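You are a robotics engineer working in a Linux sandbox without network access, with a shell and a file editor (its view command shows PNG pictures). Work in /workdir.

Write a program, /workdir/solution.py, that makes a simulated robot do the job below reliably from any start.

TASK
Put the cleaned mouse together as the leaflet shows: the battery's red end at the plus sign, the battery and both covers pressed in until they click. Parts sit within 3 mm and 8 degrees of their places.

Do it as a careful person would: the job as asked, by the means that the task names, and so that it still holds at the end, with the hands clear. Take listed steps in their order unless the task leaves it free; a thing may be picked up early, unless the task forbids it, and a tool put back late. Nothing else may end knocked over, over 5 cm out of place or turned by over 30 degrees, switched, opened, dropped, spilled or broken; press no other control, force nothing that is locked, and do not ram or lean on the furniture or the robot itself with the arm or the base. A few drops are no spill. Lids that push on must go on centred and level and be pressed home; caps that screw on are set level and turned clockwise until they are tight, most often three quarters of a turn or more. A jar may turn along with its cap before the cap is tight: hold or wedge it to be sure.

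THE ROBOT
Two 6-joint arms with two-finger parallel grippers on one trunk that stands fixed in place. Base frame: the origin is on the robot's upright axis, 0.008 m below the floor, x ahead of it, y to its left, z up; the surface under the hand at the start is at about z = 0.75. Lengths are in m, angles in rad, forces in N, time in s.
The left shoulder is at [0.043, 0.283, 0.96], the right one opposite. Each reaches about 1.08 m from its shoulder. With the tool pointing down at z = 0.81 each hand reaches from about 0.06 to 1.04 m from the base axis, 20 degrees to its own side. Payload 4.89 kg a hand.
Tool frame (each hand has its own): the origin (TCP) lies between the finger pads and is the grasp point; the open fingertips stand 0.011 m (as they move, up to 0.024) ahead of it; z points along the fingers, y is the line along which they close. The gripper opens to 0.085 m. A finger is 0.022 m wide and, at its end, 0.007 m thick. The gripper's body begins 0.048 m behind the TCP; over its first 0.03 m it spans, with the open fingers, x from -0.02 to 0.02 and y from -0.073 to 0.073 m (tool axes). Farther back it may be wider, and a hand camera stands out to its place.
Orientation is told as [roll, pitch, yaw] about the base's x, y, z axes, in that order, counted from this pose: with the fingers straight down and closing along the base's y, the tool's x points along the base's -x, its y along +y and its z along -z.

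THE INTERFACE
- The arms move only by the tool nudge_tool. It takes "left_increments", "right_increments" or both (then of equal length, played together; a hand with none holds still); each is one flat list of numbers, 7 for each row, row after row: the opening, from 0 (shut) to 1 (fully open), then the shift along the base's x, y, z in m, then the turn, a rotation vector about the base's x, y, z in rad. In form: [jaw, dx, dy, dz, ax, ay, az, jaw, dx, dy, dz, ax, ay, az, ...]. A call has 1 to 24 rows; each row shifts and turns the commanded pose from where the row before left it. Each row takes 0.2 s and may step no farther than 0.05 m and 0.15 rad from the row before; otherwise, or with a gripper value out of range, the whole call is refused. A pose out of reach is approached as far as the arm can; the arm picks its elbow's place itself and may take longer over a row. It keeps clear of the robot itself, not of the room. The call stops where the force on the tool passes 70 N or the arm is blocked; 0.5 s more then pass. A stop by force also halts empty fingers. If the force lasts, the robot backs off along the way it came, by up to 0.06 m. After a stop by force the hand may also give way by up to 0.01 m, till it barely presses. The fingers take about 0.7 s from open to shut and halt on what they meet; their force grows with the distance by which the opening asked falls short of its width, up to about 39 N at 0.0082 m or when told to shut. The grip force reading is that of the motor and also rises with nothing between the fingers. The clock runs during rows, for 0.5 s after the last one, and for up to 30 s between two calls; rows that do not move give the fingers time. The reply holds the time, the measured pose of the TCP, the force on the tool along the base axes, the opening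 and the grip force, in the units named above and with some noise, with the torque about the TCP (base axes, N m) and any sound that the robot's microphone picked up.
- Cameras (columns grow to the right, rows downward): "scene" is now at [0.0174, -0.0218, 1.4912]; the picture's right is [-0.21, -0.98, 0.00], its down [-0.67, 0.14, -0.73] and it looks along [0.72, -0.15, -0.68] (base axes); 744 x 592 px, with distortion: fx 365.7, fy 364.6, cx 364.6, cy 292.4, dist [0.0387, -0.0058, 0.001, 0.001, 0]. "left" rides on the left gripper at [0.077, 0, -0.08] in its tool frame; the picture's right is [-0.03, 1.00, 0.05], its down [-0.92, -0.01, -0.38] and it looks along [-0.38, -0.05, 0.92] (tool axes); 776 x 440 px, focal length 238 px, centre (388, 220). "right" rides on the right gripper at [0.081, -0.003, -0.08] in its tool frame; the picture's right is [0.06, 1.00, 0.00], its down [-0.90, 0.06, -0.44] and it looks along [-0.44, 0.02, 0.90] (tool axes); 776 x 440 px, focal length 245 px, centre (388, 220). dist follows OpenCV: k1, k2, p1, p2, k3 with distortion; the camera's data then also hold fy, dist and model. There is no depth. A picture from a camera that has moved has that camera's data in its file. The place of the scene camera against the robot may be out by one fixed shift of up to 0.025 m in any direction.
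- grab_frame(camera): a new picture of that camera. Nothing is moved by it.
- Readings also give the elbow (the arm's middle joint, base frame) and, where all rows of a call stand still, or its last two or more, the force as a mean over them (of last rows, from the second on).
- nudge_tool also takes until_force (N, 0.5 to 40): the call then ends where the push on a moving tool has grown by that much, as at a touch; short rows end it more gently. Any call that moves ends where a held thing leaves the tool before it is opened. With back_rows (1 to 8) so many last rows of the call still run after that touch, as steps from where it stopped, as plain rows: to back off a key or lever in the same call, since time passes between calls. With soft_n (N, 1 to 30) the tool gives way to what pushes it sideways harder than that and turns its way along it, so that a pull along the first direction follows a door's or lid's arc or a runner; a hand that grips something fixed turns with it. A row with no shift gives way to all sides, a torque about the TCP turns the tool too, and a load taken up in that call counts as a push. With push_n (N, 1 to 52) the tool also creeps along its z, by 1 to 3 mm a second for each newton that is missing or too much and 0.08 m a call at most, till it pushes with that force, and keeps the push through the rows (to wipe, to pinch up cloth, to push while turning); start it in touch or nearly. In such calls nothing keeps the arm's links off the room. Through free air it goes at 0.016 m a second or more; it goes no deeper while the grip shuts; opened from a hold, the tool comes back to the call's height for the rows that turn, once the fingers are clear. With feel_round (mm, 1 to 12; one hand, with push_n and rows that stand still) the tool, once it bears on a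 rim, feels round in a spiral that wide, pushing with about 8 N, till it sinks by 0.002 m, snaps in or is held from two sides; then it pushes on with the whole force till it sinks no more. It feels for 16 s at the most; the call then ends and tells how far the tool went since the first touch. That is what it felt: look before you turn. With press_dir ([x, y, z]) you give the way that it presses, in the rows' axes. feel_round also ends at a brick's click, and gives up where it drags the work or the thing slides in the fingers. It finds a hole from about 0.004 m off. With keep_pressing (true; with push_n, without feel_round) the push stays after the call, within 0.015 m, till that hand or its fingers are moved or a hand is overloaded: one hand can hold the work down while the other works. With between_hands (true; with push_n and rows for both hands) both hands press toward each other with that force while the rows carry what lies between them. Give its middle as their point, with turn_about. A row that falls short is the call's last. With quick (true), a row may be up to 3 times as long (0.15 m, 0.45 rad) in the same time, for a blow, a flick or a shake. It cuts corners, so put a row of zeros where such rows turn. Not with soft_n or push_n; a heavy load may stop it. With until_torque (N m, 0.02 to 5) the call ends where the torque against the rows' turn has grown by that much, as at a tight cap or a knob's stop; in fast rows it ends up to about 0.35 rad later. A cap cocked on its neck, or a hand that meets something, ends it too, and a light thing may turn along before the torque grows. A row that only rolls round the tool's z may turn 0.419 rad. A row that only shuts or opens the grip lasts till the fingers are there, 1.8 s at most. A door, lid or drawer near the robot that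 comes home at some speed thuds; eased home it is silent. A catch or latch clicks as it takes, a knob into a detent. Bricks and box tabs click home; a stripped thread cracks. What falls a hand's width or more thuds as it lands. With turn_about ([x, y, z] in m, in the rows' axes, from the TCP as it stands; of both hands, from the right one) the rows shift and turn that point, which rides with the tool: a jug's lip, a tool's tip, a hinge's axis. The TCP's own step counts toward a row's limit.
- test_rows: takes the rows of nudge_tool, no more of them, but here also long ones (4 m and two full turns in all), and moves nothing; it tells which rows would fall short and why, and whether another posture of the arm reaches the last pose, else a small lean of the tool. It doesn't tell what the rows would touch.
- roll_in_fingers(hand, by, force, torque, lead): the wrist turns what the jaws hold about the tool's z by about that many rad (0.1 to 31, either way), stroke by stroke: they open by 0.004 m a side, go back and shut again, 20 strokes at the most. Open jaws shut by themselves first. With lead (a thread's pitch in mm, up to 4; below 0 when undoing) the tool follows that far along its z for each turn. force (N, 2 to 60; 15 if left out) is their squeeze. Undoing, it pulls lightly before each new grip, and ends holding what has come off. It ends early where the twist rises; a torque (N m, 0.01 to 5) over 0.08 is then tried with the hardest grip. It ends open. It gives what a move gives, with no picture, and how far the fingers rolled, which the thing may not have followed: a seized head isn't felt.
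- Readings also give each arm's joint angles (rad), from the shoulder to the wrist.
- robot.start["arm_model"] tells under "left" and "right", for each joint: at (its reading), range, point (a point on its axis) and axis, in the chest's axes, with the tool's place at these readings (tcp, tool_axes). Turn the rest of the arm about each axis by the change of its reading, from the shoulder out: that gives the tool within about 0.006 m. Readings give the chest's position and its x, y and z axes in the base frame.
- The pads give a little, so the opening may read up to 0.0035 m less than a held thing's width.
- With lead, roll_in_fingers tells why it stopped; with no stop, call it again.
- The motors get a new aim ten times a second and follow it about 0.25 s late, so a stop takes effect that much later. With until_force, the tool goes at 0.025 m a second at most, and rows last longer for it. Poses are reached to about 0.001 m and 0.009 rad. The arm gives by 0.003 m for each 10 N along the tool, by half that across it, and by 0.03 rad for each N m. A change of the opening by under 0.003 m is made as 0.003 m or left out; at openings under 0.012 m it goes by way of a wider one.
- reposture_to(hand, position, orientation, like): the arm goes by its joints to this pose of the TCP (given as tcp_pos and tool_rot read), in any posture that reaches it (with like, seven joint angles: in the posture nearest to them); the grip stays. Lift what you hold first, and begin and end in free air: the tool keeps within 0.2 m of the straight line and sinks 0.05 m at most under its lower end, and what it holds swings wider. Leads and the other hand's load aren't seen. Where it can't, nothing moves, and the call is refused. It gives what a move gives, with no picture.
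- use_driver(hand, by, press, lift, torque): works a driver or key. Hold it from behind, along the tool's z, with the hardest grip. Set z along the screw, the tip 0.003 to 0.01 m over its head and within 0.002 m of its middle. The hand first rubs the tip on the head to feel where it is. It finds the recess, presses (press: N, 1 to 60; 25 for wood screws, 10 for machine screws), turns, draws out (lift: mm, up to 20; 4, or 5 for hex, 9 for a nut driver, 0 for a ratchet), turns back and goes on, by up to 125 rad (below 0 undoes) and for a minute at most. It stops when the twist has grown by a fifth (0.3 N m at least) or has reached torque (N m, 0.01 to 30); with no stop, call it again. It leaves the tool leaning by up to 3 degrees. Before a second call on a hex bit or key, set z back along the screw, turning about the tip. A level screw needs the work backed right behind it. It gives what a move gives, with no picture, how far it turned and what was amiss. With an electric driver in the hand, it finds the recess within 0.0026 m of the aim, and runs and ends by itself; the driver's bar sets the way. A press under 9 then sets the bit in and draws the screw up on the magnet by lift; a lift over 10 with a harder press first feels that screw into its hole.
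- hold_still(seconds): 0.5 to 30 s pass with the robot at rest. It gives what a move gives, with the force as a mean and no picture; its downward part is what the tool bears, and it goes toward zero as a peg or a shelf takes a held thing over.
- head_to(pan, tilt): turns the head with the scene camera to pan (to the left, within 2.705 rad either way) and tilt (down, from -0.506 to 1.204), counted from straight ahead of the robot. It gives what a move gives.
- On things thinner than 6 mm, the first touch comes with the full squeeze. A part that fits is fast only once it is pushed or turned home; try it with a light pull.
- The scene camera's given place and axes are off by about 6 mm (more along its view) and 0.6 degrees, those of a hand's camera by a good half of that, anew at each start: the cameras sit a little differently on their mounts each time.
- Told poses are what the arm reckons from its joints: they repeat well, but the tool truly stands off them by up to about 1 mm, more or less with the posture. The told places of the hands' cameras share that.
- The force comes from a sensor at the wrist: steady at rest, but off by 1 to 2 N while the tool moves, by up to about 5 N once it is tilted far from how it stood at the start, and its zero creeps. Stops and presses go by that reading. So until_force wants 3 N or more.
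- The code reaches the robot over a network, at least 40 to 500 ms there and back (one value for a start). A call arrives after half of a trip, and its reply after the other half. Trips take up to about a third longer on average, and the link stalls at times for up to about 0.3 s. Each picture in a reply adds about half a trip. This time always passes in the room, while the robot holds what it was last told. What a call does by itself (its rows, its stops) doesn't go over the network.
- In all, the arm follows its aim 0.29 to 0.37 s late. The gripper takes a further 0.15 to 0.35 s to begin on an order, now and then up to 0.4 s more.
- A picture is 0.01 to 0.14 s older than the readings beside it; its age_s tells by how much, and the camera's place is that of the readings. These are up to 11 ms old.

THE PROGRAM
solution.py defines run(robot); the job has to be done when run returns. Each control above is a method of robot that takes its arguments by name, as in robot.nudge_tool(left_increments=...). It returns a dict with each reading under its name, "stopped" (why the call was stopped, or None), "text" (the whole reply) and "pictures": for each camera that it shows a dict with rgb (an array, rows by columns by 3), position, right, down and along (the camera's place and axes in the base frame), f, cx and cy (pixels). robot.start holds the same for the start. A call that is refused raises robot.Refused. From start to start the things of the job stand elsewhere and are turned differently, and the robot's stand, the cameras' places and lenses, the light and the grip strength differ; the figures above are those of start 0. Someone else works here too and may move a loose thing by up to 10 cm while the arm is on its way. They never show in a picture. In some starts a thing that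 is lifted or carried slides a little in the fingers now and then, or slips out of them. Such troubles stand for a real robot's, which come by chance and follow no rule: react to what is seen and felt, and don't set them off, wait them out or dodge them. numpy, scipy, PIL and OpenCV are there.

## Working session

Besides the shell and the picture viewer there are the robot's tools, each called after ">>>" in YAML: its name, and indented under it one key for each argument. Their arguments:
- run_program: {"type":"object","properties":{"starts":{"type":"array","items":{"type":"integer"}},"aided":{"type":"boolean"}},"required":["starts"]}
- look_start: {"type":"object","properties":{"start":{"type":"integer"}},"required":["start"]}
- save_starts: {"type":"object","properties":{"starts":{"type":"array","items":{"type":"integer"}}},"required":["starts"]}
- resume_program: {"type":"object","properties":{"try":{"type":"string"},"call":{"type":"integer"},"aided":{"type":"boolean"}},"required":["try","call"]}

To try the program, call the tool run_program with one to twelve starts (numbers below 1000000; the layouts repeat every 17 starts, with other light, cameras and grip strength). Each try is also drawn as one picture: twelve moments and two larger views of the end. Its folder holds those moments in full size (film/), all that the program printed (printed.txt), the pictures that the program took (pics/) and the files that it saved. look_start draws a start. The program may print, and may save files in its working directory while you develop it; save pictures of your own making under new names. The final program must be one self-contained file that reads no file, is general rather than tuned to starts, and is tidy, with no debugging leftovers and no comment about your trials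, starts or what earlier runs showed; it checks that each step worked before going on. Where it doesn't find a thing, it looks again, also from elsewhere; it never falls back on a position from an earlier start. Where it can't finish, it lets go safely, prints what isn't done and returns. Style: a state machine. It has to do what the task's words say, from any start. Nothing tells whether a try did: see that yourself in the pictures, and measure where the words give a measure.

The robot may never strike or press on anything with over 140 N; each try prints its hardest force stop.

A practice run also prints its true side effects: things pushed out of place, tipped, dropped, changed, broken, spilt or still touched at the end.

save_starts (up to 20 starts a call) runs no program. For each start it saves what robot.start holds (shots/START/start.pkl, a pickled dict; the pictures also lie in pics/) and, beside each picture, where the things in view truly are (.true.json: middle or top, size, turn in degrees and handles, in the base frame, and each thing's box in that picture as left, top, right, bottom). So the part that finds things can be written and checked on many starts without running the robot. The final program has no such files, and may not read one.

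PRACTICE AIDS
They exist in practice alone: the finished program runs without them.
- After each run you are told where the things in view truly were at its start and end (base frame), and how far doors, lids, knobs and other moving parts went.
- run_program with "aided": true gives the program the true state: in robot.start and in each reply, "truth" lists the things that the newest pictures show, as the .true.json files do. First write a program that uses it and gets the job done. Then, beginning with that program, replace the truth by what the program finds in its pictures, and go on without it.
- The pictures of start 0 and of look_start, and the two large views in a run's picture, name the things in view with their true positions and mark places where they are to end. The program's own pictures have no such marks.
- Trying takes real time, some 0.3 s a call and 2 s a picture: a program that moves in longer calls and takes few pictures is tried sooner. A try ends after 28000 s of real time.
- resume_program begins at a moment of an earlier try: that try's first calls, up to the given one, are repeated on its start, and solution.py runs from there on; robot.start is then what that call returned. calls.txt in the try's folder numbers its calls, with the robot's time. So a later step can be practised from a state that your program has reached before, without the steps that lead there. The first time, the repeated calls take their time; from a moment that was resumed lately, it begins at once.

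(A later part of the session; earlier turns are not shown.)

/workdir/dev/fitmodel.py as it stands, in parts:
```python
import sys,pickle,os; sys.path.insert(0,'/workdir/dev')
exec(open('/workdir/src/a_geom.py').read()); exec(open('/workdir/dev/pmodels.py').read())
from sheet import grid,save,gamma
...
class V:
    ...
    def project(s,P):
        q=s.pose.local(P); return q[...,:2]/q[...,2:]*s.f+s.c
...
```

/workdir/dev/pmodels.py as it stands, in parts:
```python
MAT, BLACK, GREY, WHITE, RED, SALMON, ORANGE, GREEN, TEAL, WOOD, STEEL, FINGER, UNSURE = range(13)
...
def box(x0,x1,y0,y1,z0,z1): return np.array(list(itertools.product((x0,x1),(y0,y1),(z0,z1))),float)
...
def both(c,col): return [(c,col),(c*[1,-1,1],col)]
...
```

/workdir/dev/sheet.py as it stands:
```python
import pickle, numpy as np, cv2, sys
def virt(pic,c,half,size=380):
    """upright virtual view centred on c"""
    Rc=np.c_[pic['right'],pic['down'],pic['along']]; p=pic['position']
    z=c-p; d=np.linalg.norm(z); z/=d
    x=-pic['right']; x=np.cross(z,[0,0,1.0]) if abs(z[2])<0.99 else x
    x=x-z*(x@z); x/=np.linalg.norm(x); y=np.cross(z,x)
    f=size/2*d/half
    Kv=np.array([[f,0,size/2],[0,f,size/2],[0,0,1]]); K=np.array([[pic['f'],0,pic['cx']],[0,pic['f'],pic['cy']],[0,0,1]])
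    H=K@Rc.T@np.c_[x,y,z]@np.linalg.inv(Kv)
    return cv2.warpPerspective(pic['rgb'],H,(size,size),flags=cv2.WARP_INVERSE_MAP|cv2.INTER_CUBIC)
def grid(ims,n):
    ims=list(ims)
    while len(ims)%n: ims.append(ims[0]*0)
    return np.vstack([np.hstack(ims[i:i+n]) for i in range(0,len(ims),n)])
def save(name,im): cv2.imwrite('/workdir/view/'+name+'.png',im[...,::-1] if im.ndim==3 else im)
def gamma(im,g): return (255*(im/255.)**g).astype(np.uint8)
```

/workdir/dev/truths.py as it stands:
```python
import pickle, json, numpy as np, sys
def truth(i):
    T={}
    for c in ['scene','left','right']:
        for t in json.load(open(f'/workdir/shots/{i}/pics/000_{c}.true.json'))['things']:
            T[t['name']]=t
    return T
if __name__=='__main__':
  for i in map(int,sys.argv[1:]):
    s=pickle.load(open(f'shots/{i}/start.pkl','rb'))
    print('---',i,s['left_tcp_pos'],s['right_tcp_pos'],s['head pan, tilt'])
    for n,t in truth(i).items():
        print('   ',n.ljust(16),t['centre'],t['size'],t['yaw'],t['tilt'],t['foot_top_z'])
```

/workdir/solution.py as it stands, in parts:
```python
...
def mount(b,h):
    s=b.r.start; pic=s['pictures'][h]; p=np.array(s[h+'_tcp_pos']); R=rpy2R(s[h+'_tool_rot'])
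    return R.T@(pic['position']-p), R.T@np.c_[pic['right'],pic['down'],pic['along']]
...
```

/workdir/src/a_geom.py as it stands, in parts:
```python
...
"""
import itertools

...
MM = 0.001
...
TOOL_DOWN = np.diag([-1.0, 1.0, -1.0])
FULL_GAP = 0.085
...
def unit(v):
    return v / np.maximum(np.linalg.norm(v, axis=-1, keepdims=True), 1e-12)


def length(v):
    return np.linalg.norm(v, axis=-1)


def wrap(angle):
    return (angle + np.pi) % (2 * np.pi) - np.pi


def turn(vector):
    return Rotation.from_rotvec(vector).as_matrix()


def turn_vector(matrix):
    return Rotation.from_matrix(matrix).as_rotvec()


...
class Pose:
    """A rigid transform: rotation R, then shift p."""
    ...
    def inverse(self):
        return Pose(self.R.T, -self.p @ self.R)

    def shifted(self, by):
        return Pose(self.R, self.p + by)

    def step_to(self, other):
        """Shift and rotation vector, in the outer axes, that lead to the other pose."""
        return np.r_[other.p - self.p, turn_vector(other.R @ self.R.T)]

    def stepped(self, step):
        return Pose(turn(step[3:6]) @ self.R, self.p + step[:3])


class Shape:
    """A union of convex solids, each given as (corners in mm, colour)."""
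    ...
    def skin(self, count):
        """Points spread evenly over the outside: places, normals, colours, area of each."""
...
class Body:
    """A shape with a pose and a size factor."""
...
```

```bash
cd /workdir && d=$(ls -d runs/* | tail -1); echo $d; head -74 $d/printed.txt | cut -c1-220
```

```text
runs/005_start7
1 1.0 0.0851 0.0 [0.8199, 0.3598, 0.7841]
0.85 1.5 0.0725 0.1 [0.8199, 0.3598, 0.7841]
0.7 1.5 0.0592 0.0 [0.8199, 0.3598, 0.7841]
0.55 1.5 0.0474 0.0 [0.8199, 0.3598, 0.7841]
0.4 1.4 0.0344 0.0 [0.8199, 0.3598, 0.7841]
0.3 1.4 0.0252 0.1 [0.8199, 0.3598, 0.7841]
0.2 1.3 0.017 0.0 [0.8199, 0.3598, 0.7841]
0.1 1.3 0.0089 0.0 [0.8199, 0.3598, 0.7841]
0.0 1.5 0.0 28.9 [0.8199, 0.3598, 0.7841]
[0.2, 0, 0] 25.0 [-0.1 -0.2  0.1] [0.0, 0.0, -0.002] [-0.9, -0.2, -0.1] None
[0.2, 0, 0] 25.9 [ 0.6 -0.1  0.2] [0.0, 0.0, -0.002] [-0.9, -0.2, 0.3] None
[0.2, 0, 0] 26.9 [ 0.7 -0.1  0.2] [0.0, 0.0, -0.002] [-1.1, -0.2, 0.2] None
[-0.6, 0, 0] 27.8 [-0.2 -0.1  0. ] [0.0, -0.001, -0.002] [-0.7, -0.4, 0.3] None
[0, 0.3, 0] 28.8 [-0.1 -0.1 -0.1] [0.0, 0.0, -0.002] [-0.6, -0.3, 0.3] None
[0, -0.3, 0] 29.7 [-0.1 -0.2 -0.1] [0.0, 0.0, -0.002] [-0.7, -0.5, 0.4] None
[0, 0, 0.2] 30.6 [-0.1 -0.1 -0.1] [0.0, 0.0, -0.002] [-0.7, -0.2, 0.3] None
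[0, 0, -0.2] 31.6 [-0.1 -0.2 -0.1] [0.0, 0.0, -0.002] [-0.6, -0.3, 0.3] None
[5, 5, 5] 32.6 [5.2 5.1 5.3] [0.0, -0.001, -0.002] [-0.6, -0.4, 0.1] None
[0, 0, 0] 33.5 [5.  5.1 5.2] [0.0, 0.0, -0.002] [-0.5, -0.4, -0.2] None
[-5, -5, -5] 34.5 [-0.2 -0.2 -0.1] [0.0, -0.001, -0.002] [-0.3, -0.5, 0.1] None
[0, 0, 0] 35.4 [-0.2 -0.1  0. ] [0.0, 0.0, -0.002] [-0.2, -0.1, -0.1] None
[0, 0, 0] 36.4 [-0.3 -0.1 -0.1] [0.0, 0.0, -0.002] [-0.4, 0.0, 0.1] None
[0, 30, 30] 37.3 [ 0.2 29.9 29.9] [0.0, -0.001, -0.002] [-0.6, 0.0, -0.1] None
[0, 0, 0] 38.2 [ 0.3 29.9 30.1] [0.0, 0.0, -0.002] [-0.7, -0.1, -0.2] None
[0, -30, -30] 39.4 [-0.2  0.2  0.1] [0.002, 0.0, -0.002] [-0.7, 0.1, -0.3] None
[0, 0, 0] 40.3 [-0.3  0.2  0. ] [0.0, 0.0, -0.002] [-0.8, -0.2, 0.1] None
[0, 0, 0] 41.3 [-0.3  0.2  0. ] [0.0, 0.0, -0.002] [-0.9, 0.2, 0.1] None
hold 42.4 [-0.3  0.2  0. ] [0.0, 0.0, -0.002] [-0.5, 0.4, 0.0] None
hold 43.4 [-0.3  0.2  0. ] [0.0, 0.0, -0.002] [-0.5, 0.1, -0.1] None
hold 44.5 [-0.3  0.2  0. ] [0.0, 0.0, -0.002] [-0.7, 0.4, 0.0] None
stopped stopped in row 3 (left hand): the force on the tool changed by as much as was asked; the commanded pose now lies on the row's line, as far along as the tool got
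('touch', 0.005) 46.7 [ -0.1   0.2 -21.4] [0.0, 0.0, -0.002] [-0.7, 0.5, 1.6] stopped in row 3 (left hand): the force on the tool changed by as much as was asked; the commanded pose now lies on the row's line, as far alo
still 48.1 [ -0.1   0.2 -21.4] [0.0, 0.0, -0.002] [-0.5, 0.1, 0.0] None
stopped stopped in row 5 (left hand): the force on the tool changed by as much as was asked; the commanded pose now lies on the row's line, as far along as the tool got
('touch', 0.002) 50.6 [  0.4  -0.1 -21.3] [0.0, 0.0, -0.002] [0.1, 0.3, 0.6] stopped in row 5 (left hand): the force on the tool changed by as much as was asked; the commanded pose now lies on the row's line, as far alon
still 52.0 [  0.4  -0.1 -21.3] [0.0, 0.0, -0.002] [-0.1, 0.5, 0.4] None
stopped stopped in row 9 (left hand): the force on the tool changed by as much as was asked; the commanded pose now lies on the row's line, as far along as the tool got
('touch', 0.001) 55.2 [  0.4   0.  -21.3] [0.0, 0.0, -0.002] [0.0, -0.1, 0.6] stopped in row 9 (left hand): the force on the tool changed by as much as was asked; the commanded pose now lies on the row's line, as far alo
still 56.5 [  0.4   0.  -21.3] [0.0, 0.0, -0.002] [-0.3, -0.4, 0.6] None
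stopped stopped in row 19 (left hand): the force on the tool changed by as much as was asked; the commanded pose now lies on the row's line, as far along as the tool got
('touch', 0.0004) 61.9 [ -0.6   0.1 -21.3] [0.0, 0.0, -0.002] [-0.4, 0.0, 0.6] stopped in row 19 (left hand): the force on the tool changed by as much as was asked; the commanded pose now lies on the row's line, as far a
still 63.4 [ -0.6   0.1 -21.3] [0.0, 0.0, -0.002] [-0.8, -0.2, 0.2] None
time: 63.4
left_tcp_pos: [0.8194, 0.3601, 0.7627]
left_tool_rot: [0.0, 0.0, -0.002]
left_contact_force: [-0.8, -0.2, 0.2]
left_mean force: [-0.89, -0.12, 0.32]
left_torque: [0.03, -0.1, 0.01]
left_finger_gap: 0.0
left_gripper_force: 28.7
left_joint angles: [-0.098, 0.883, 0.0, 1.299, 2.182, 1.571, -0.099]
left_elbow: [0.3881, 0.4451, 1.2302]
right_tcp_pos: [0.5752, -0.3508, 1.0796]
right_tool_rot: [0.002, -0.004, -0.002]
right_contact_force: [-0.2, 0.4, 1.2]
right_mean force: [-0.11, 0.6, 1.25]
right_torque: [-0.06, -0.03, -0.01]
right_finger_gap: 0.0851
right_gripper_force: 0.1
right_joint angles: [-0.129, 0.035, 0.0, 1.698, 1.735, 1.567, -0.126]
right_elbow: [0.0749, -0.4152, 1.385]
left joints allow a turn about the tool's z of: [2.967, -3.142]
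chest position: [-0.0001, -0.0, 0.96]
chest axes: [[1.0, 0.0, 0.0], [0.0, 1.0, 0.0], [0.0, 0.0, 1.0]]
head pan, tilt: [0.01, 0.771]
push 64.3 [ -0.6   0.1 -21.3] [0.0, 0.0, -0.002] [-1.1, -0.4, 2.7] None
push 65.3 [ -0.6   0.1 -21.3] [0.0, 0.0, -0.002] [-2.1, -0.2, 4.7] None
push 66.2 [ -0.6   0.1 -21.4] [0.0, 0.0, -0.002] [-2.6, -0.1, 6.8] None
push 67.2 [ -0.6   0.1 -21.4] [0.0, 0.0, -0.002] [-3.2, 0.1, 8.8] None
back 68.1 [ -0.6   0.1 -21.4] [0.0, 0.0, -0.002] [-2.5, -0.4, 7.1] None
back 69.1 [ -0.6   0.1 -21.3] [0.0, 0.0, -0.002] [-1.8, 0.2, 5.1] None
back 70.0 [ -0.6   0.1 -21.3] [0.0, 0.0, -0.002] [-1.3, -0.1, 3.1] None
back 70.9 [ -0.6   0.1 -21.3] [0.0, 0.0, -0.002] [-0.8, 0.0, 0.8] None
back 71.9 [ -0.5   0.1 -20.1] [0.0, 0.0, -0.002] [-0.5, -0.2, 0.3] None
```

```bash
cd /workdir && export OMP_NUM_THREADS=1 OPENBLAS_NUM_THREADS=1
cat > dev/fitfinger.py <<'EOF'
import sys; sys.path.insert(0,'/workdir/dev')
from fitmodel import *
L=pickle.load(open('runs/005_start7/log.pkl','rb')); st=pickle.load(open('dev/fit7.pkl','rb'))
def tip(g): return 23.8-56.9+np.sqrt(57.1**2-(g/2-4.9)**2)
ims=[]
for l in [L[i] for i in (0,3,6,8,9,15)]:
    h=l[1]; v=V(l[3]['pictures'][h],h); v.pose=v.told@st['cal'][h]
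    tool=Pose(Rotation.from_euler('xyz',l[2][h+'_tool_rot']).as_matrix()@TOOL_DOWN,l[2][h+'_tcp_pos']); g=l[2][h+'_finger_gap']*1000
    k=2; im=cv2.resize(gamma(v.rgb,0.5),None,fx=k,fy=k,interpolation=cv2.INTER_CUBIC)
    sh=Shape(both(box(-11,11,g/2,g/2+7.5,tip(g)-37.5,tip(g)),FINGER))
    u=(v.project(tool(sh.corners))+0.5)*k-0.5
    for a,b in sh.ends: cv2.line(im,tuple((u[a]*16).astype(int).tolist()),tuple((u[b]*16).astype(int).tolist()),(255,0,255),1,cv2.LINE_AA,4)
    ims.append(im[230*k:])
save('a',np.vstack(ims[:5]))
EOF
python3 dev/fitfinger.py
```

```text
(no output)
```

View /workdir/view/a.png

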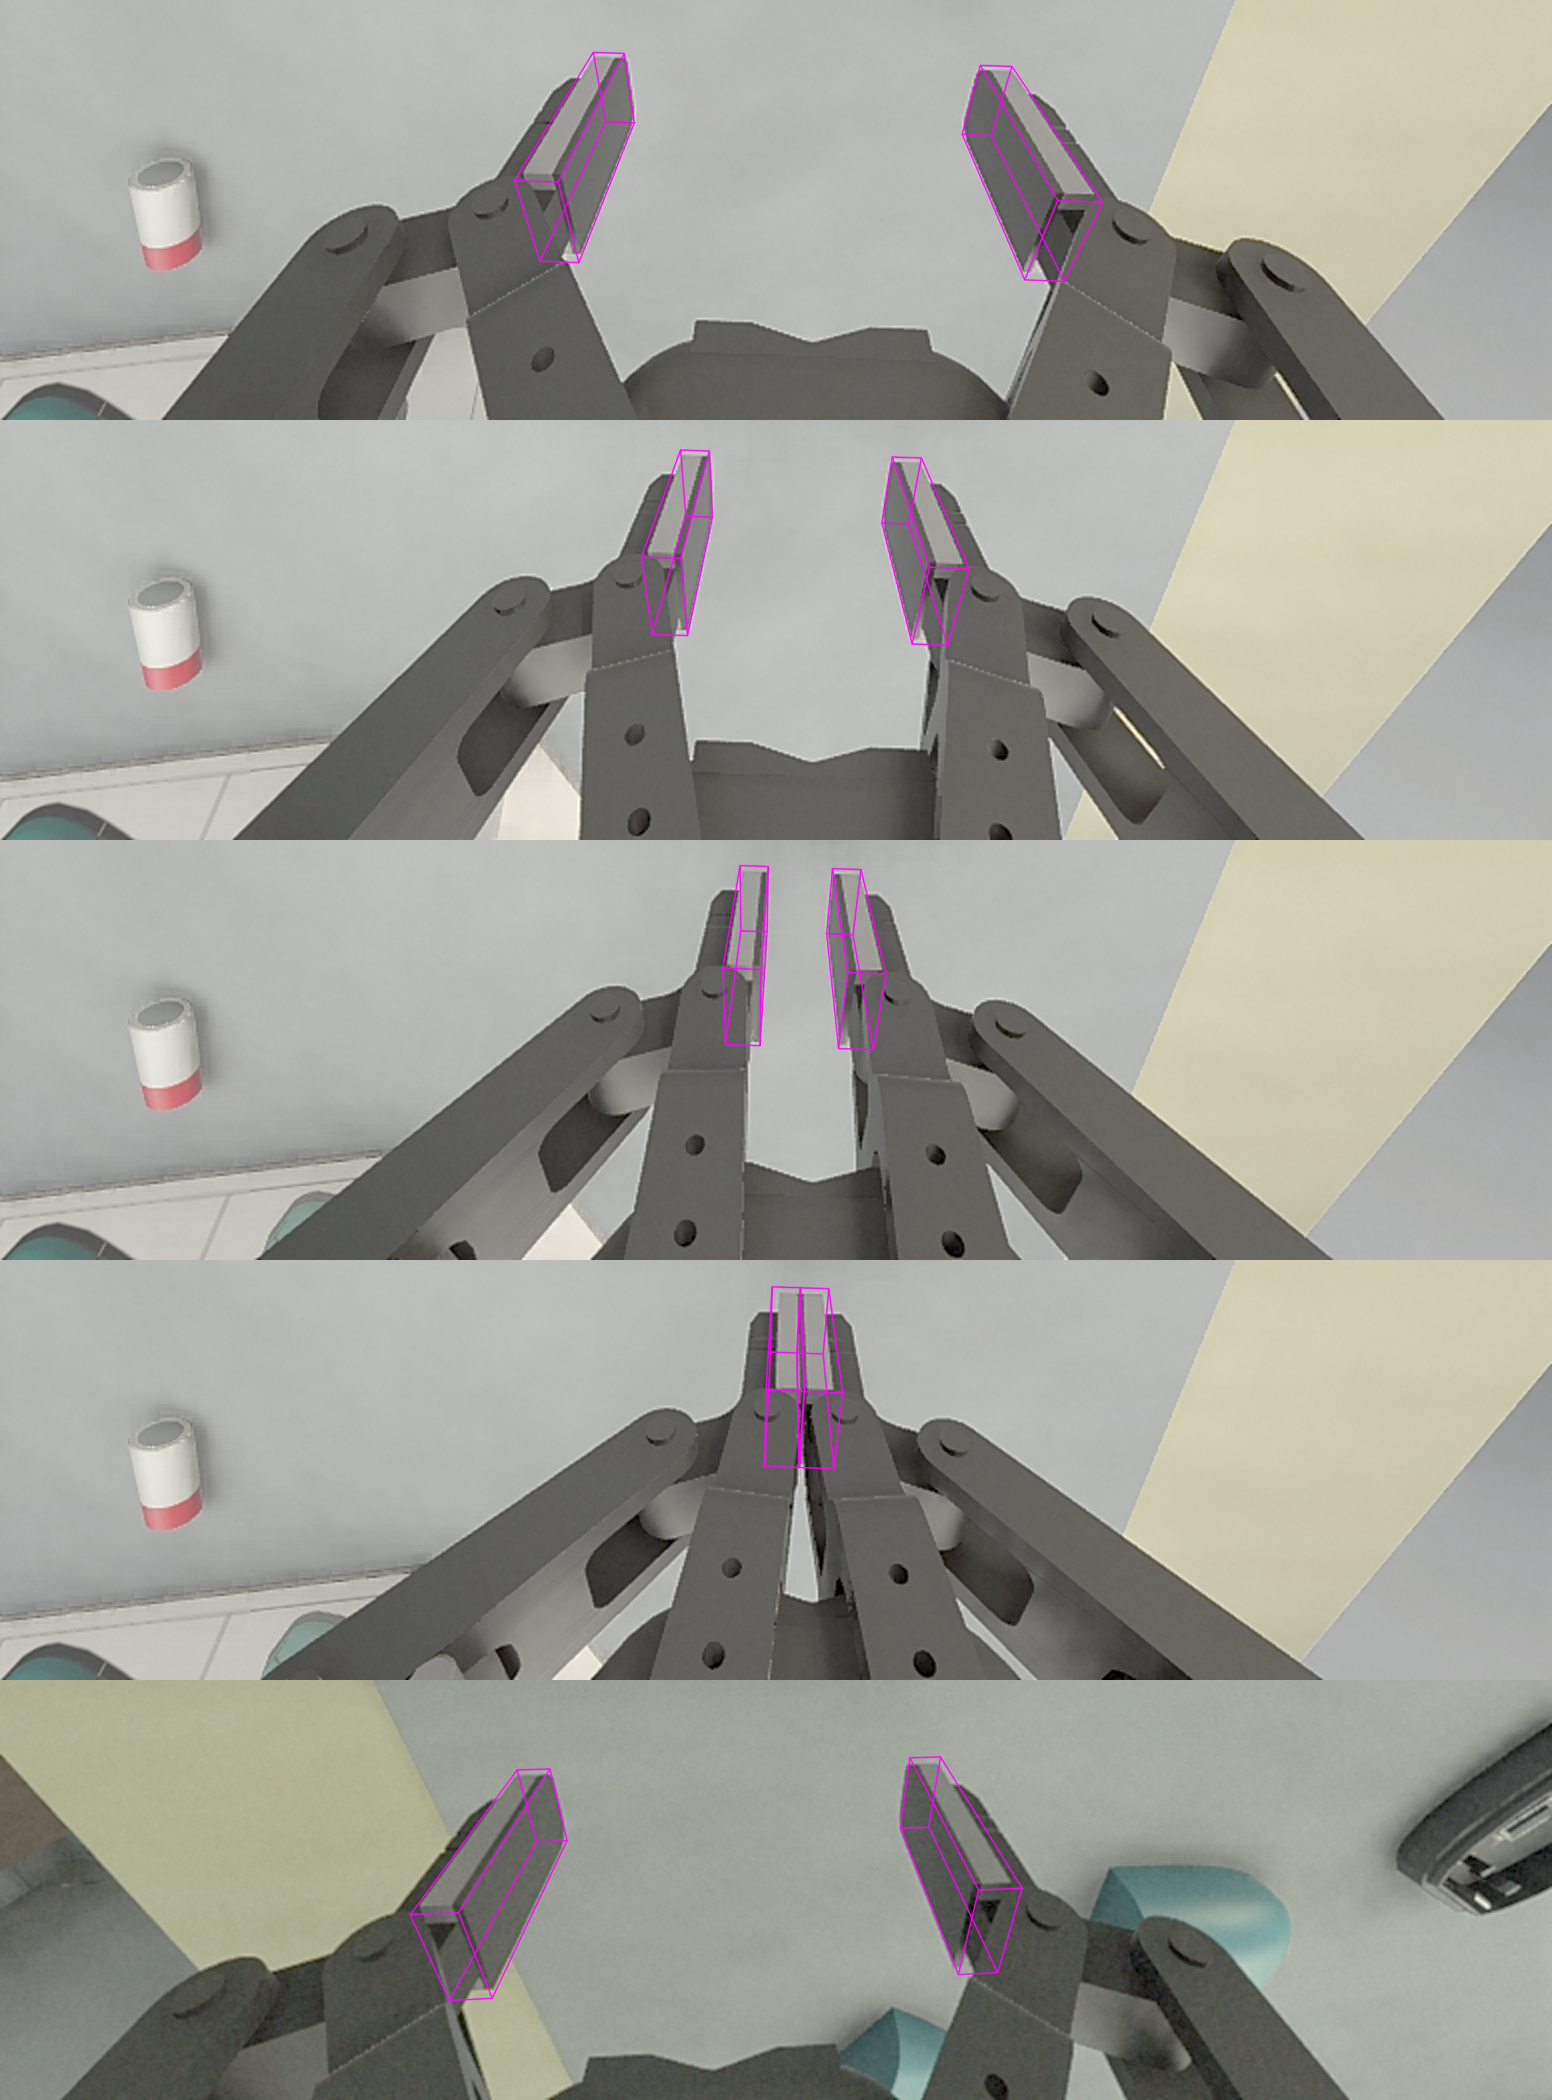

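```bash
cd /workdir && cat > src/b_models.py <<'EOF'
# ---------------------------------------------------------------------------------------------
# Models, in mm at nominal size. The mouse's x points to its front and its z points up.
# ---------------------------------------------------------------------------------------------

MAT, BLACK, GREY, WHITE, RED, SALMON, ORANGE, GREEN, TEAL, WOOD, STEEL, PAD, UNSURE = range(13)
PAINTS = np.array([  # red, green and blue as multiples of the mat's
    [1.0, 1.0, 1.0], [0.35, 0.35, 0.37], [1.05, 1.05, 1.08], [1.6, 1.6, 1.55], [1.5, 0.33, 0.42],
    [1.6, 0.8, 0.55], [1.65, 0.85, 0.25], [0.3, 0.85, 0.4], [0.4, 1.0, 1.1], [1.7, 1.5, 1.2],
    [0.95, 0.95, 0.95], [0.35, 0.35, 0.35], [1.0, 1.0, 1.0]])


def box(x0, x1, y0, y1, z0, z1):
    return np.array(list(itertools.product((x0, x1), (y0, y1), (z0, z1))), float)


def lathe(profile, axis, centre=(0, 0, 0), sides=16):
    """Corners of a solid of revolution, from (height, radius) pairs along an axis."""
    angles = np.arange(sides) * 2 * np.pi / sides
    rings = [np.c_[np.full(sides, h), r * np.cos(angles), r * np.sin(angles)] for h, r in profile]
    return np.roll(np.vstack(rings), axis, 1) + centre


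def mirrored(corners, colour):
    return [(corners, colour), (corners * [1, -1, 1], colour)]


def base_shape():
    half = np.array([(-58.05, 13.3), (-54.4, 19.0), (-48.9, 22.9), (-38.8, 26.6), (-22.6, 28.7),
                     (5.0, 29.1), (22.6, 28.65), (46.2, 24.4), (54.05, 19.95), (58.15, 13.3)])
    outline = np.vstack([half, half[::-1] * [1, -1]])
    inward = unit(np.roll(outline, -1, 0) - outline)[:, ::-1] * [1, -1]
    mitre = inward + np.roll(inward, 1, 0)
    mitre /= (mitre * inward).sum(1)[:, None]
    rings = np.array([np.c_[outline + mitre * inset, np.full(len(outline), z)]
                      for inset, z in [(1.75, 0), (0, 9.95), (3.1, 13), (4.4, 13), (4.4, 0)]])
    floor = 3.1
    printed = (floor, 3.34)
    solids = [(rings[:, [i - 1, i]].reshape(-1, 3), BLACK) for i in range(len(outline))]
    solids += [(np.vstack([rings[-1], rings[-1] + [0, 0, floor]]), BLACK),
               (box(2.0, 10.0, -25, 25, 0, 13.5), BLACK)]
    solids += mirrored(lathe([(floor, 1.67), (8.45, 1.67), (10.05, 0.62)], 2, (19.1, 12, 0), 12), GREY)
    for side in (1, -1):
        socket = [box(-8.08, 8.08, side * 2.78, side * 4.38, floor, 12.15),
                  box(side * 6.48, side * 8.08, -4.37, 4.37, floor, 12.15)]
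        solids += [(wall + [-23.47, 16, 0], GREY) for wall in socket]
        solids += [(box(side * 24.6, side * 27.6, -5, 5, floor, 15.3) + [-25, -4, 0], UNSURE)]
        for flank in (1, -1):
            clip = box(-2.4, 2.4, -1, 1, floor, 12.5) + [-25 + side * 17.7, -4 + flank * 8.4, 0]
            letter = [(-24.57 + side * 3.4 + flank * spread + edge, y, z) for z in printed
                      for spread, y in ((2.5, -7.23), (0.2, -0.72)) for edge in (-0.66, 0.66)]
            solids += [(clip, BLACK), (np.array(letter), WHITE)]
    solids += [(box(-a, a, -b, b, *printed) + [-7.11, -3.35, 0], SALMON)
               for a, b in ((4.76, 1.07), (1.07, 4.76))]
    return Shape(solids + [(box(-46.12, -39.59, -4.96, -3.14, *printed), WHITE)])


def board_shape():
    solids = [(box(-16.95, 16.95, -17.95, 17.95, 0, 2), GREEN),
              (box(-15.4, -7.55, -4.95, 4.95, 2, 4.1), BLACK)]
    solids += mirrored(lathe([(-0.05, 2), (2.05, 2)], 2, (-11, 12, 0), 8), UNSURE)
    solids += mirrored(box(2.15, 14.9, 10.6, 16.2, 2, 8.4), BLACK)
    solids += mirrored(box(10.6, 12.6, 12.05, 14.8, 8.4, 9.35), RED)
    solids += mirrored(box(-0.45, 8.55, 5.6, 9.25, 2, 16.4), WHITE)
    prong = [(2.35, 16.4), (4.5, 16.4), (4.5, 21.4), (3.8, 21.4), (2.35, 20.1)]
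    for side in (1, -1):
        corners = [(4.05 + side * x, y, z) for x, z in prong for y in (5.6, 9.25)]
        solids += mirrored(np.array(corners), WHITE)
    return Shape(solids)


def wheel_shape():
    tyre = lathe([(-3.5, 9.5), (-2, 11.14), (2, 11.14), (3.5, 9.5)], 1, sides=32)
    return Shape([(tyre, ORANGE), *mirrored(lathe([(3.5, 3.04), (5, 3.04)], 1), WHITE),
                  *mirrored(lathe([(5, 2.03), (9.55, 2.03)], 1), WHITE)])


def battery_shape():
    return Shape([(lathe([(-25, 6.5), (-24.45, 7.05), (8.15, 7.05)], 0, sides=32), WHITE),
                  (lathe([(8.15, 7.05), (23.1, 7.05), (23.65, 6.5)], 0, sides=32), RED),
                  (lathe([(23.65, 5.5), (25.05, 2.6)], 0), UNSURE),
                  (lathe([(-25.05, 5.5), (-25, 5.5)], 0), UNSURE)])


def receiver_shape():
    cap = [box(-7.1, 7.1, -2.65, 2.65, 12.85, 20.05), box(-6.55, 6.55, -3.2, 3.2, 12.85, 20.05),
           box(-6.55, 6.55, -2.65, 2.65, 12.3, 20.6)]
    return Shape([(np.vstack(cap), BLACK), (box(-6, 6, -2.25, 2.25, 0, 12.3), STEEL)])


def dome(sections):
    """Corners of a cover, from (x, height) pairs."""
    angles = np.linspace(0, np.pi, 25)
    across = np.r_[1, np.sign(np.cos(angles)) * np.abs(np.cos(angles)) ** 0.765, -1]
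    rings = []
    for x, height in sections:
        half_width = 28.8 * (1 - abs(x / 59.6) ** 3.2) ** (1 / 3.2)
        up = np.r_[0, 5.1 + (height - 5.1) * np.abs(np.sin(angles)) ** 0.765, 0]
        rings.append(np.c_[np.full(len(up), x), half_width * across, up])
    return np.vstack(rings)


def button_cover_shape():
    sections = BUTTON_SECTIONS
    slot = [(x, y, height + z) for x, height in sections[2:6]
            for y in (-4.62, 4.62) for z in (-0.25, 0.03)]
    return Shape([(dome(sections), TEAL), (np.array(slot), BLACK)])


def palm_cover_shape():
    sections = PALM_SECTIONS
    return Shape([(dome(sections), TEAL)])


def tip_reach(gap):
    """How far the fingertips stand ahead of the TCP at an opening."""
    return np.sqrt(0.0575 ** 2 - (gap / 2 - 0.0055) ** 2) - 0.0333


@functools.lru_cache(maxsize=None)
def gripper_shape(gap_in_tenths):
    """The gripper with its camera and wrist, in the tool's frame; the opening is in 0.1 mm."""
    face = gap_in_tenths / 20
    tip = tip_reach(gap_in_tenths * MM / 10) / MM

    def link(half_width, *joints):
        return np.vstack([lathe([(-half_width, 7), (half_width, 7)], 0, (0, y, z), 8)
                          for y, z in joints])

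    knuckle, elbow = (face + 7.5, tip - 44.5), (face + 25.5, tip - 51)
    return Shape([*mirrored(box(-11, 11, face, face + 0.5, tip - 37.5, tip), PAD),
                  *mirrored(box(-11.2, 11.2, face + 0.2, face + 7.5, tip - 37.5, tip + 0.01), UNSURE),
                  *mirrored(box(-8, 8, face + 7.5, face + 13, tip - 44, tip - 12), UNSURE),
                  *mirrored(link(19, knuckle, (13.2, -77.5)), UNSURE),
                  *mirrored(link(14, knuckle, elbow, (55 + face / 6, -64 - face * 0.55)), UNSURE),
                  (np.vstack([box(-20, 20, -20, 20, -64, -63), box(-38, 38, -42, 42, -200, -90)]), UNSURE),
                  (box(55, 110, -26, 26, -120, -66), UNSURE)])


def gripper(pose, gap):
    return Body(gripper_shape(round(max(gap, 0) * 10 / MM)), pose)


EOF
python3 - <<'EOF'
import pickle,numpy as np
from scipy.interpolate import CubicSpline
st=pickle.load(open('dev/fit7.pkl','rb')) if False else None
s=open('src/b_models.py').read()
def sec(ks,hs,xs):
    H=CubicSpline(ks,hs); L=['(%g, %g)'%(x,round(float(H(x)),2)) for x in xs]
    return '['+', '.join(L[:5])+',\n                '+', '.join(L[5:])+']'
s=s.replace('BUTTON_SECTIONS',sec([6,27,42,52,58],[26.87,22.25,17.14,12.81,9.62],[6.15,14,22.65,30,38,45.35,50,53.5,56,57.95]))
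s=s.replace('PALM_SECTIONS',sec([-58,-50,-39,-20,6],[11.66,19.56,24.26,27.82,26.79],[-58,-56,-53,-49,-44,-38,-30,-22,-13,-4,5.75]))
open('src/b_models.py','w').write(s)
s=open('src/a_geom.py').read().replace('import itertools','import functools\nimport itertools')
open('src/a_geom.py','w').write(s)
EOF
cat > src/d_robot.py <<'EOF'
# ---------------------------------------------------------------------------------------------
# The robot
# ---------------------------------------------------------------------------------------------

class Arm:
    """Kinematics of one arm: a turntable, three parallel hinges, a wrist bend and a wrist roll."""

    JOINTS = [0, 1, 3, 4, 5, 6]

    def __init__(self, model, chest):
        self.at = np.array(model["at"])[self.JOINTS]
        self.limits = np.array(model["range"])[self.JOINTS]
        self.points = np.array(model["point"])[self.JOINTS] + chest
        self.axes = unit(np.array(model["axis"])[self.JOINTS])
        self.tool = Pose(turn(turn_vector(np.transpose(model["tool_axes"]))), model["tcp"] + chest)
        self.shoulder = self.points[0]

    def pose(self, joints):
        pose = Pose()
        for point, rotation in zip(self.points, turn(self.axes * (joints - self.at)[:, None])):
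            pose = pose @ Pose(rotation, point - rotation @ point)
        return pose @ self.tool

    def joints(self, poses):
        """Joint angles for each pose, in the posture of the start; not finite where out of reach."""
        def angle_about(axis, a, b):
            return np.arctan2(np.cross(a, b) @ axis, (a * b).sum(-1) - (a @ axis) * (b @ axis))

        def flat(v):
            return v - np.multiply.outer(v @ hinge, hinge)

        points, axes = self.points, self.axes
        hinge, bend_axis, roll_axis = axes[1], axes[4], axes[5]
        home = points[5] + roll_axis * ((points[4] - points[5]) @ roll_axis)
        rotations = np.array([pose.R for pose in poses]) @ self.tool.R.T
        wrist = np.array([pose.p for pose in poses]) + rotations @ (home - self.tool.p) - points[0]
        upper, lower = flat(points[2] - points[1]), flat(points[3] - points[2])
        with np.errstate(invalid="ignore"):
            aside = np.arccos((home - points[0]) @ hinge / length(wrist[:, :2]))
            swing = angle_about(Z, hinge, wrist) - aside * np.sign(angle_about(Z, hinge, home - points[0]))
            back = turn(np.outer(-swing, Z))
            rotations, wrist = back @ rotations, np.einsum("nij,nj->ni", back, wrist) + points[0]
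            pointing = rotations @ roll_axis
            bend = np.arcsin(pointing @ hinge) - np.arcsin(roll_axis @ hinge)
            bend *= np.sign(np.cross(bend_axis, roll_axis) @ hinge)
            pitch = angle_about(hinge, roll_axis, pointing)
            pitched = turn(np.outer(pitch, hinge))
            roll = angle_about(roll_axis, np.einsum("nji,nj->ni", rotations, pitched @ bend_axis), bend_axis)
            span = flat(wrist + pitched @ (points[3] - home) - points[1])
            folded = angle_about(hinge, upper, lower)
            cosine = (length(span) ** 2 - upper @ upper - lower @ lower) / (2 * length(upper) * length(lower))
            elbow = np.sign(folded) * np.arccos(cosine) - folded
        stretched = upper + np.outer(np.cos(elbow), lower) + np.outer(np.sin(elbow), np.cross(hinge, lower))
        lift = angle_about(hinge, stretched, span)
        senses = np.r_[np.sign([axes[0] @ Z, 1, axes[2] @ hinge, axes[3] @ hinge]), 1, 1]
        joints = self.at + senses * np.c_[wrap(swing), lift, elbow, pitch - lift - elbow, bend, roll]
        joints[:, 5] = wrap(joints[:, 5])
        return joints

    def reaches(self, poses, elbow=0.35):
        """Which poses are reached with the elbow bent at least so far and no joint near its end."""
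        joints = self.joints(poses)
        inside = ((joints > self.limits[:, 0] + 0.1) & (joints < self.limits[:, 1] - 0.1)).all(1)
        return inside & (joints[:, 2] > elbow) & (np.sin(joints[:, 4]) > 0.4)


class Blocked(Exception):
    """A move through free air was stopped."""


class Hand:
    """One arm with its gripper and its camera."""

    MOST_ROWS = 24

    def __init__(self, robot, name):
        self.robot, self.name = robot, name
        self.arm = Arm(robot.start["arm_model"][name], np.array(robot.start["chest position"]))
        self.side = np.sign(self.arm.shoulder[1])
        self.clicks = 0
        self.note(robot.start)
        self.aim, self.jaw = self.pose, min(self.gap, FULL_GAP)
        self.mount = self.pose.inverse() @ camera_pose(self.picture())
        self.mount_error = Pose()
        self.calibrated = False
        self.tint = None

    def note(self, reply):
        rotation = Rotation.from_euler("xyz", reply[f"{self.name}_tool_rot"]).as_matrix()
        self.pose = Pose(rotation @ TOOL_DOWN, reply[f"{self.name}_tcp_pos"])
        self.gap = reply[f"{self.name}_finger_gap"]
        self.force = np.array(reply[f"{self.name}_contact_force"])
        self.joints = np.array(reply[f"{self.name}_joint angles"])[Arm.JOINTS]
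        self.clicks += reply["text"].lower().count("click")

    def picture(self):
        return self.robot.grab_frame(camera=self.name)["pictures"][self.name]

    def look(self):
        return View(self, self.picture())

    def outward(self, point):
        """The level direction from the shoulder to a point."""
        return unit((point - self.arm.shoulder) * [1, 1, 0])

    def follow(self, poses, step=0.045, **options):
        """Go through the poses in straight lines; a repeated pose is a pause. Tells of a stop."""
        rows, previous = [], self.aim
        for pose in poses:
            change = previous.step_to(pose)
            count = int(max(1, np.ceil(length(change[:3]) / step), np.ceil(length(change[3:]) / 0.145)))
            rows += [[self.jaw / FULL_GAP, *(change / count)]] * count
            previous = pose
        for first in range(0, len(rows), self.MOST_ROWS):
            numbers = np.ravel(rows[first:first + self.MOST_ROWS]).tolist()
            reply = self.robot.nudge_tool(**{f"{self.name}_increments": numbers}, **options)
            self.note(reply)
            if reply["stopped"]:
                self.aim = self.pose
                return reply["stopped"]
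        self.aim = previous
        return None

    def glide(self, poses, step=0.045):
        """Follow poses through free air and come to rest."""
        stopped = self.follow([*poses, poses[-1]], step)
        if stopped:
            raise Blocked(stopped)
        miss = self.aim.step_to(self.pose)
        self.aim = self.aim.stepped(miss * (0.3 if length(miss[:3]) < 1.5 * MM else 1.0))

    def settle(self, goal):
        """Go straight to a pose and take out what the joints' friction leaves over."""
        self.glide([goal], 0.02)
        for _ in range(3):
            miss = self.pose.step_to(goal)
            if length(miss[:3]) < 0.3 * MM and length(miss[3:]) < 0.005:
                break
            self.glide([self.aim.stepped(0.7 * miss)])

    def open_to(self, gap):
        self.jaw = float(np.clip(gap, 0, FULL_GAP))
        self.follow([self.aim, self.aim])

    def swing(self, start, goal):
        """Poses between two poses, with every joint turning evenly."""
        ends = self.arm.joints([start, goal])
        if not np.isfinite(ends[0]).all():
            ends[0] = self.joints
        if not np.isfinite(ends[1]).all():
            raise Blocked("out of reach")
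        count = int(max(length(ends[1] - ends[0]) / 0.14, length(goal.p - start.p) / 0.04)) + 1
        return [self.arm.pose(joints) for joints in np.linspace(*ends, count + 1)[1:-1]]


EOF
cat > dev/ex4.py <<'EOF'
import pickle
def camera_pose(picture):
    axes = np.c_[picture["right"], picture["down"], picture["along"]]
    return Pose(turn(turn_vector(axes)), picture["position"])
def travel(hand,goal,floor):
    def raised(p): return p.shifted(Z*max(0,floor-gripper(p,hand.jaw).corners[:,2].min()))
    hand.glide([raised(p) for p in hand.swing(hand.aim,goal)]+[goal])
def viewposes(hand,R,target,offsets,floor):
    out=[]
    for dx,dy in offsets:
        for depth in np.arange(0.11,0.3,0.005):
            p=Pose(R,target-R@(hand.mount.p+np.array([-dx,dy,1])*depth))
            if gripper(p,FULL_GAP).corners[:,2].min()>floor: break
        out.append(p)
    return out
def run(robot):
    H={n:Hand(robot,n) for n in ('left','right')}; log=[]; T={t['name']:t for t in robot.start['truth']}
    def snap(h,tag):
        r=robot.grab_frame(camera=h.name); T.update({t['name']:t for t in r['truth']})
        log.append(dict(tag=tag,hand=h.name,pic=r['pictures'][h.name],gap=h.gap,truth=dict(T),mount=(h.mount.R,h.mount.p)))
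    z0=T['mouse base']['foot_top_z'][0]; floor=z0+0.06
    def park(h): travel(h,Pose(TOOL_DOWN,[0.5,h.side*0.6,1.0]),floor)
    for h in H.values(): park(h)
    for h in H.values():
        for x,y in ((0.66,0.4),(0.66,0.08),(0.82,0.14),(0.82,0.4)):
            travel(h,Pose(TOOL_DOWN,[x,h.side*y,0.98]),floor); snap(h,'survey')
        park(h)
    for h in H.values():
        for n in list(T):
            c=np.array(T[n]['centre'])
            if n in('leaflet','parts rest') or c[1]*h.side<=0: continue
            out=h.outward(c)
            if n=='mouse base':
                C=[viewposes(h,turn(turn(Z*a)@X*l)@turn(Z*yaw)@TOOL_DOWN,c,[(0.15,0)],floor)[0] for yaw in np.radians(np.arange(0,360,30)) for l,a in [(0,0)]+[(0.5,a) for a in np.radians(np.arange(0,360,45))]]
                C=[p for p,ok in zip(C,h.arm.reaches(C)) if ok and gripper(p,FULL_GAP).corners[:,0].max()<1.03]; q=h.arm.joints(C); C=[p for p,j in zip(C,q) if abs(j[5])<2.2]
                F=np.array([np.r_[p.R[:,0],2*p.R[2]] for p in C]); sel=[int(np.argmax(length(F-F.mean(0))))]
                while len(sel)<7: sel.append(int(np.argmax(np.min([length(F-F[i]) for i in sel],0))))
                P=sorted([C[i] for i in sel],key=lambda p:h.arm.joints([p])[0,5])
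                for p in P: travel(h,p,floor); snap(h,'calib')
            best=None
            for lean in (0,0.25,0.5,0.75):
                for yaw in np.radians(np.arange(0,360,30)):
                    P=viewposes(h,turn(np.cross(out,Z)*lean)@turn(Z*yaw)@TOOL_DOWN,c,[(0.05,-0.42),(0.5,0),(0.05,0.42)],floor)
                    if not h.arm.reaches(P).all() or max(gripper(p,FULL_GAP).corners[:,0].max() for p in P)>max(1.02,c[0]+0.03): continue
                    cost=lean*4+abs(h.arm.joints(P)[0,5]-h.joints[5])*0.3+length((P[0]@h.mount).p-c)*30
                    if best is None or cost<best[0]: best=cost,P
            if best is None: print('no view',n); continue
            for p in best[1]: travel(h,p,floor); snap(h,n)
        park(h)
    pickle.dump(log,open('log.pkl','wb'))
EOF
cat src/a_geom.py src/b_models.py src/d_robot.py dev/ex4.py > solution.py
python3 - <<'EOF'
exec(open('solution.py').read())
s=pickle.load(open('shots/6/start.pkl','rb'))
for n in ('left','right'):
    a=Arm(s['arm_model'][n],np.array(s['chest position']))
    q=a.at+np.random.uniform(-1,1,(200,6))*[0.6,0.5,0.8,0.5,0.8,2.0]+[0,0.5,-0.5,0,0,0]
    e=a.joints([a.pose(x) for x in q])-q
    print(np.abs(e).max(0), np.abs(a.pose(np.array(s[n+'_joint angles'])[Arm.JOINTS]).p-s[n+'_tcp_pos']))
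print(base_shape().radius,button_cover_shape().radius,len(gripper_shape(200).skin(500)[0]))
EOF
```

```text
[8.00822152e-05 1.31024508e-04 1.89706741e-04 2.71572801e-04
 7.31831430e-05 6.52316472e-05] [2.94044796e-04 3.54952358e-04 9.12190941e-05]
[3.64521561e-05 1.22112331e-04 2.99631202e-04 2.24272994e-04
 2.48659389e-05 3.86508710e-05] [2.57996144e-05 3.12587066e-04 5.48892632e-05]
0.05964721284351851 0.04098925392045862 428
```

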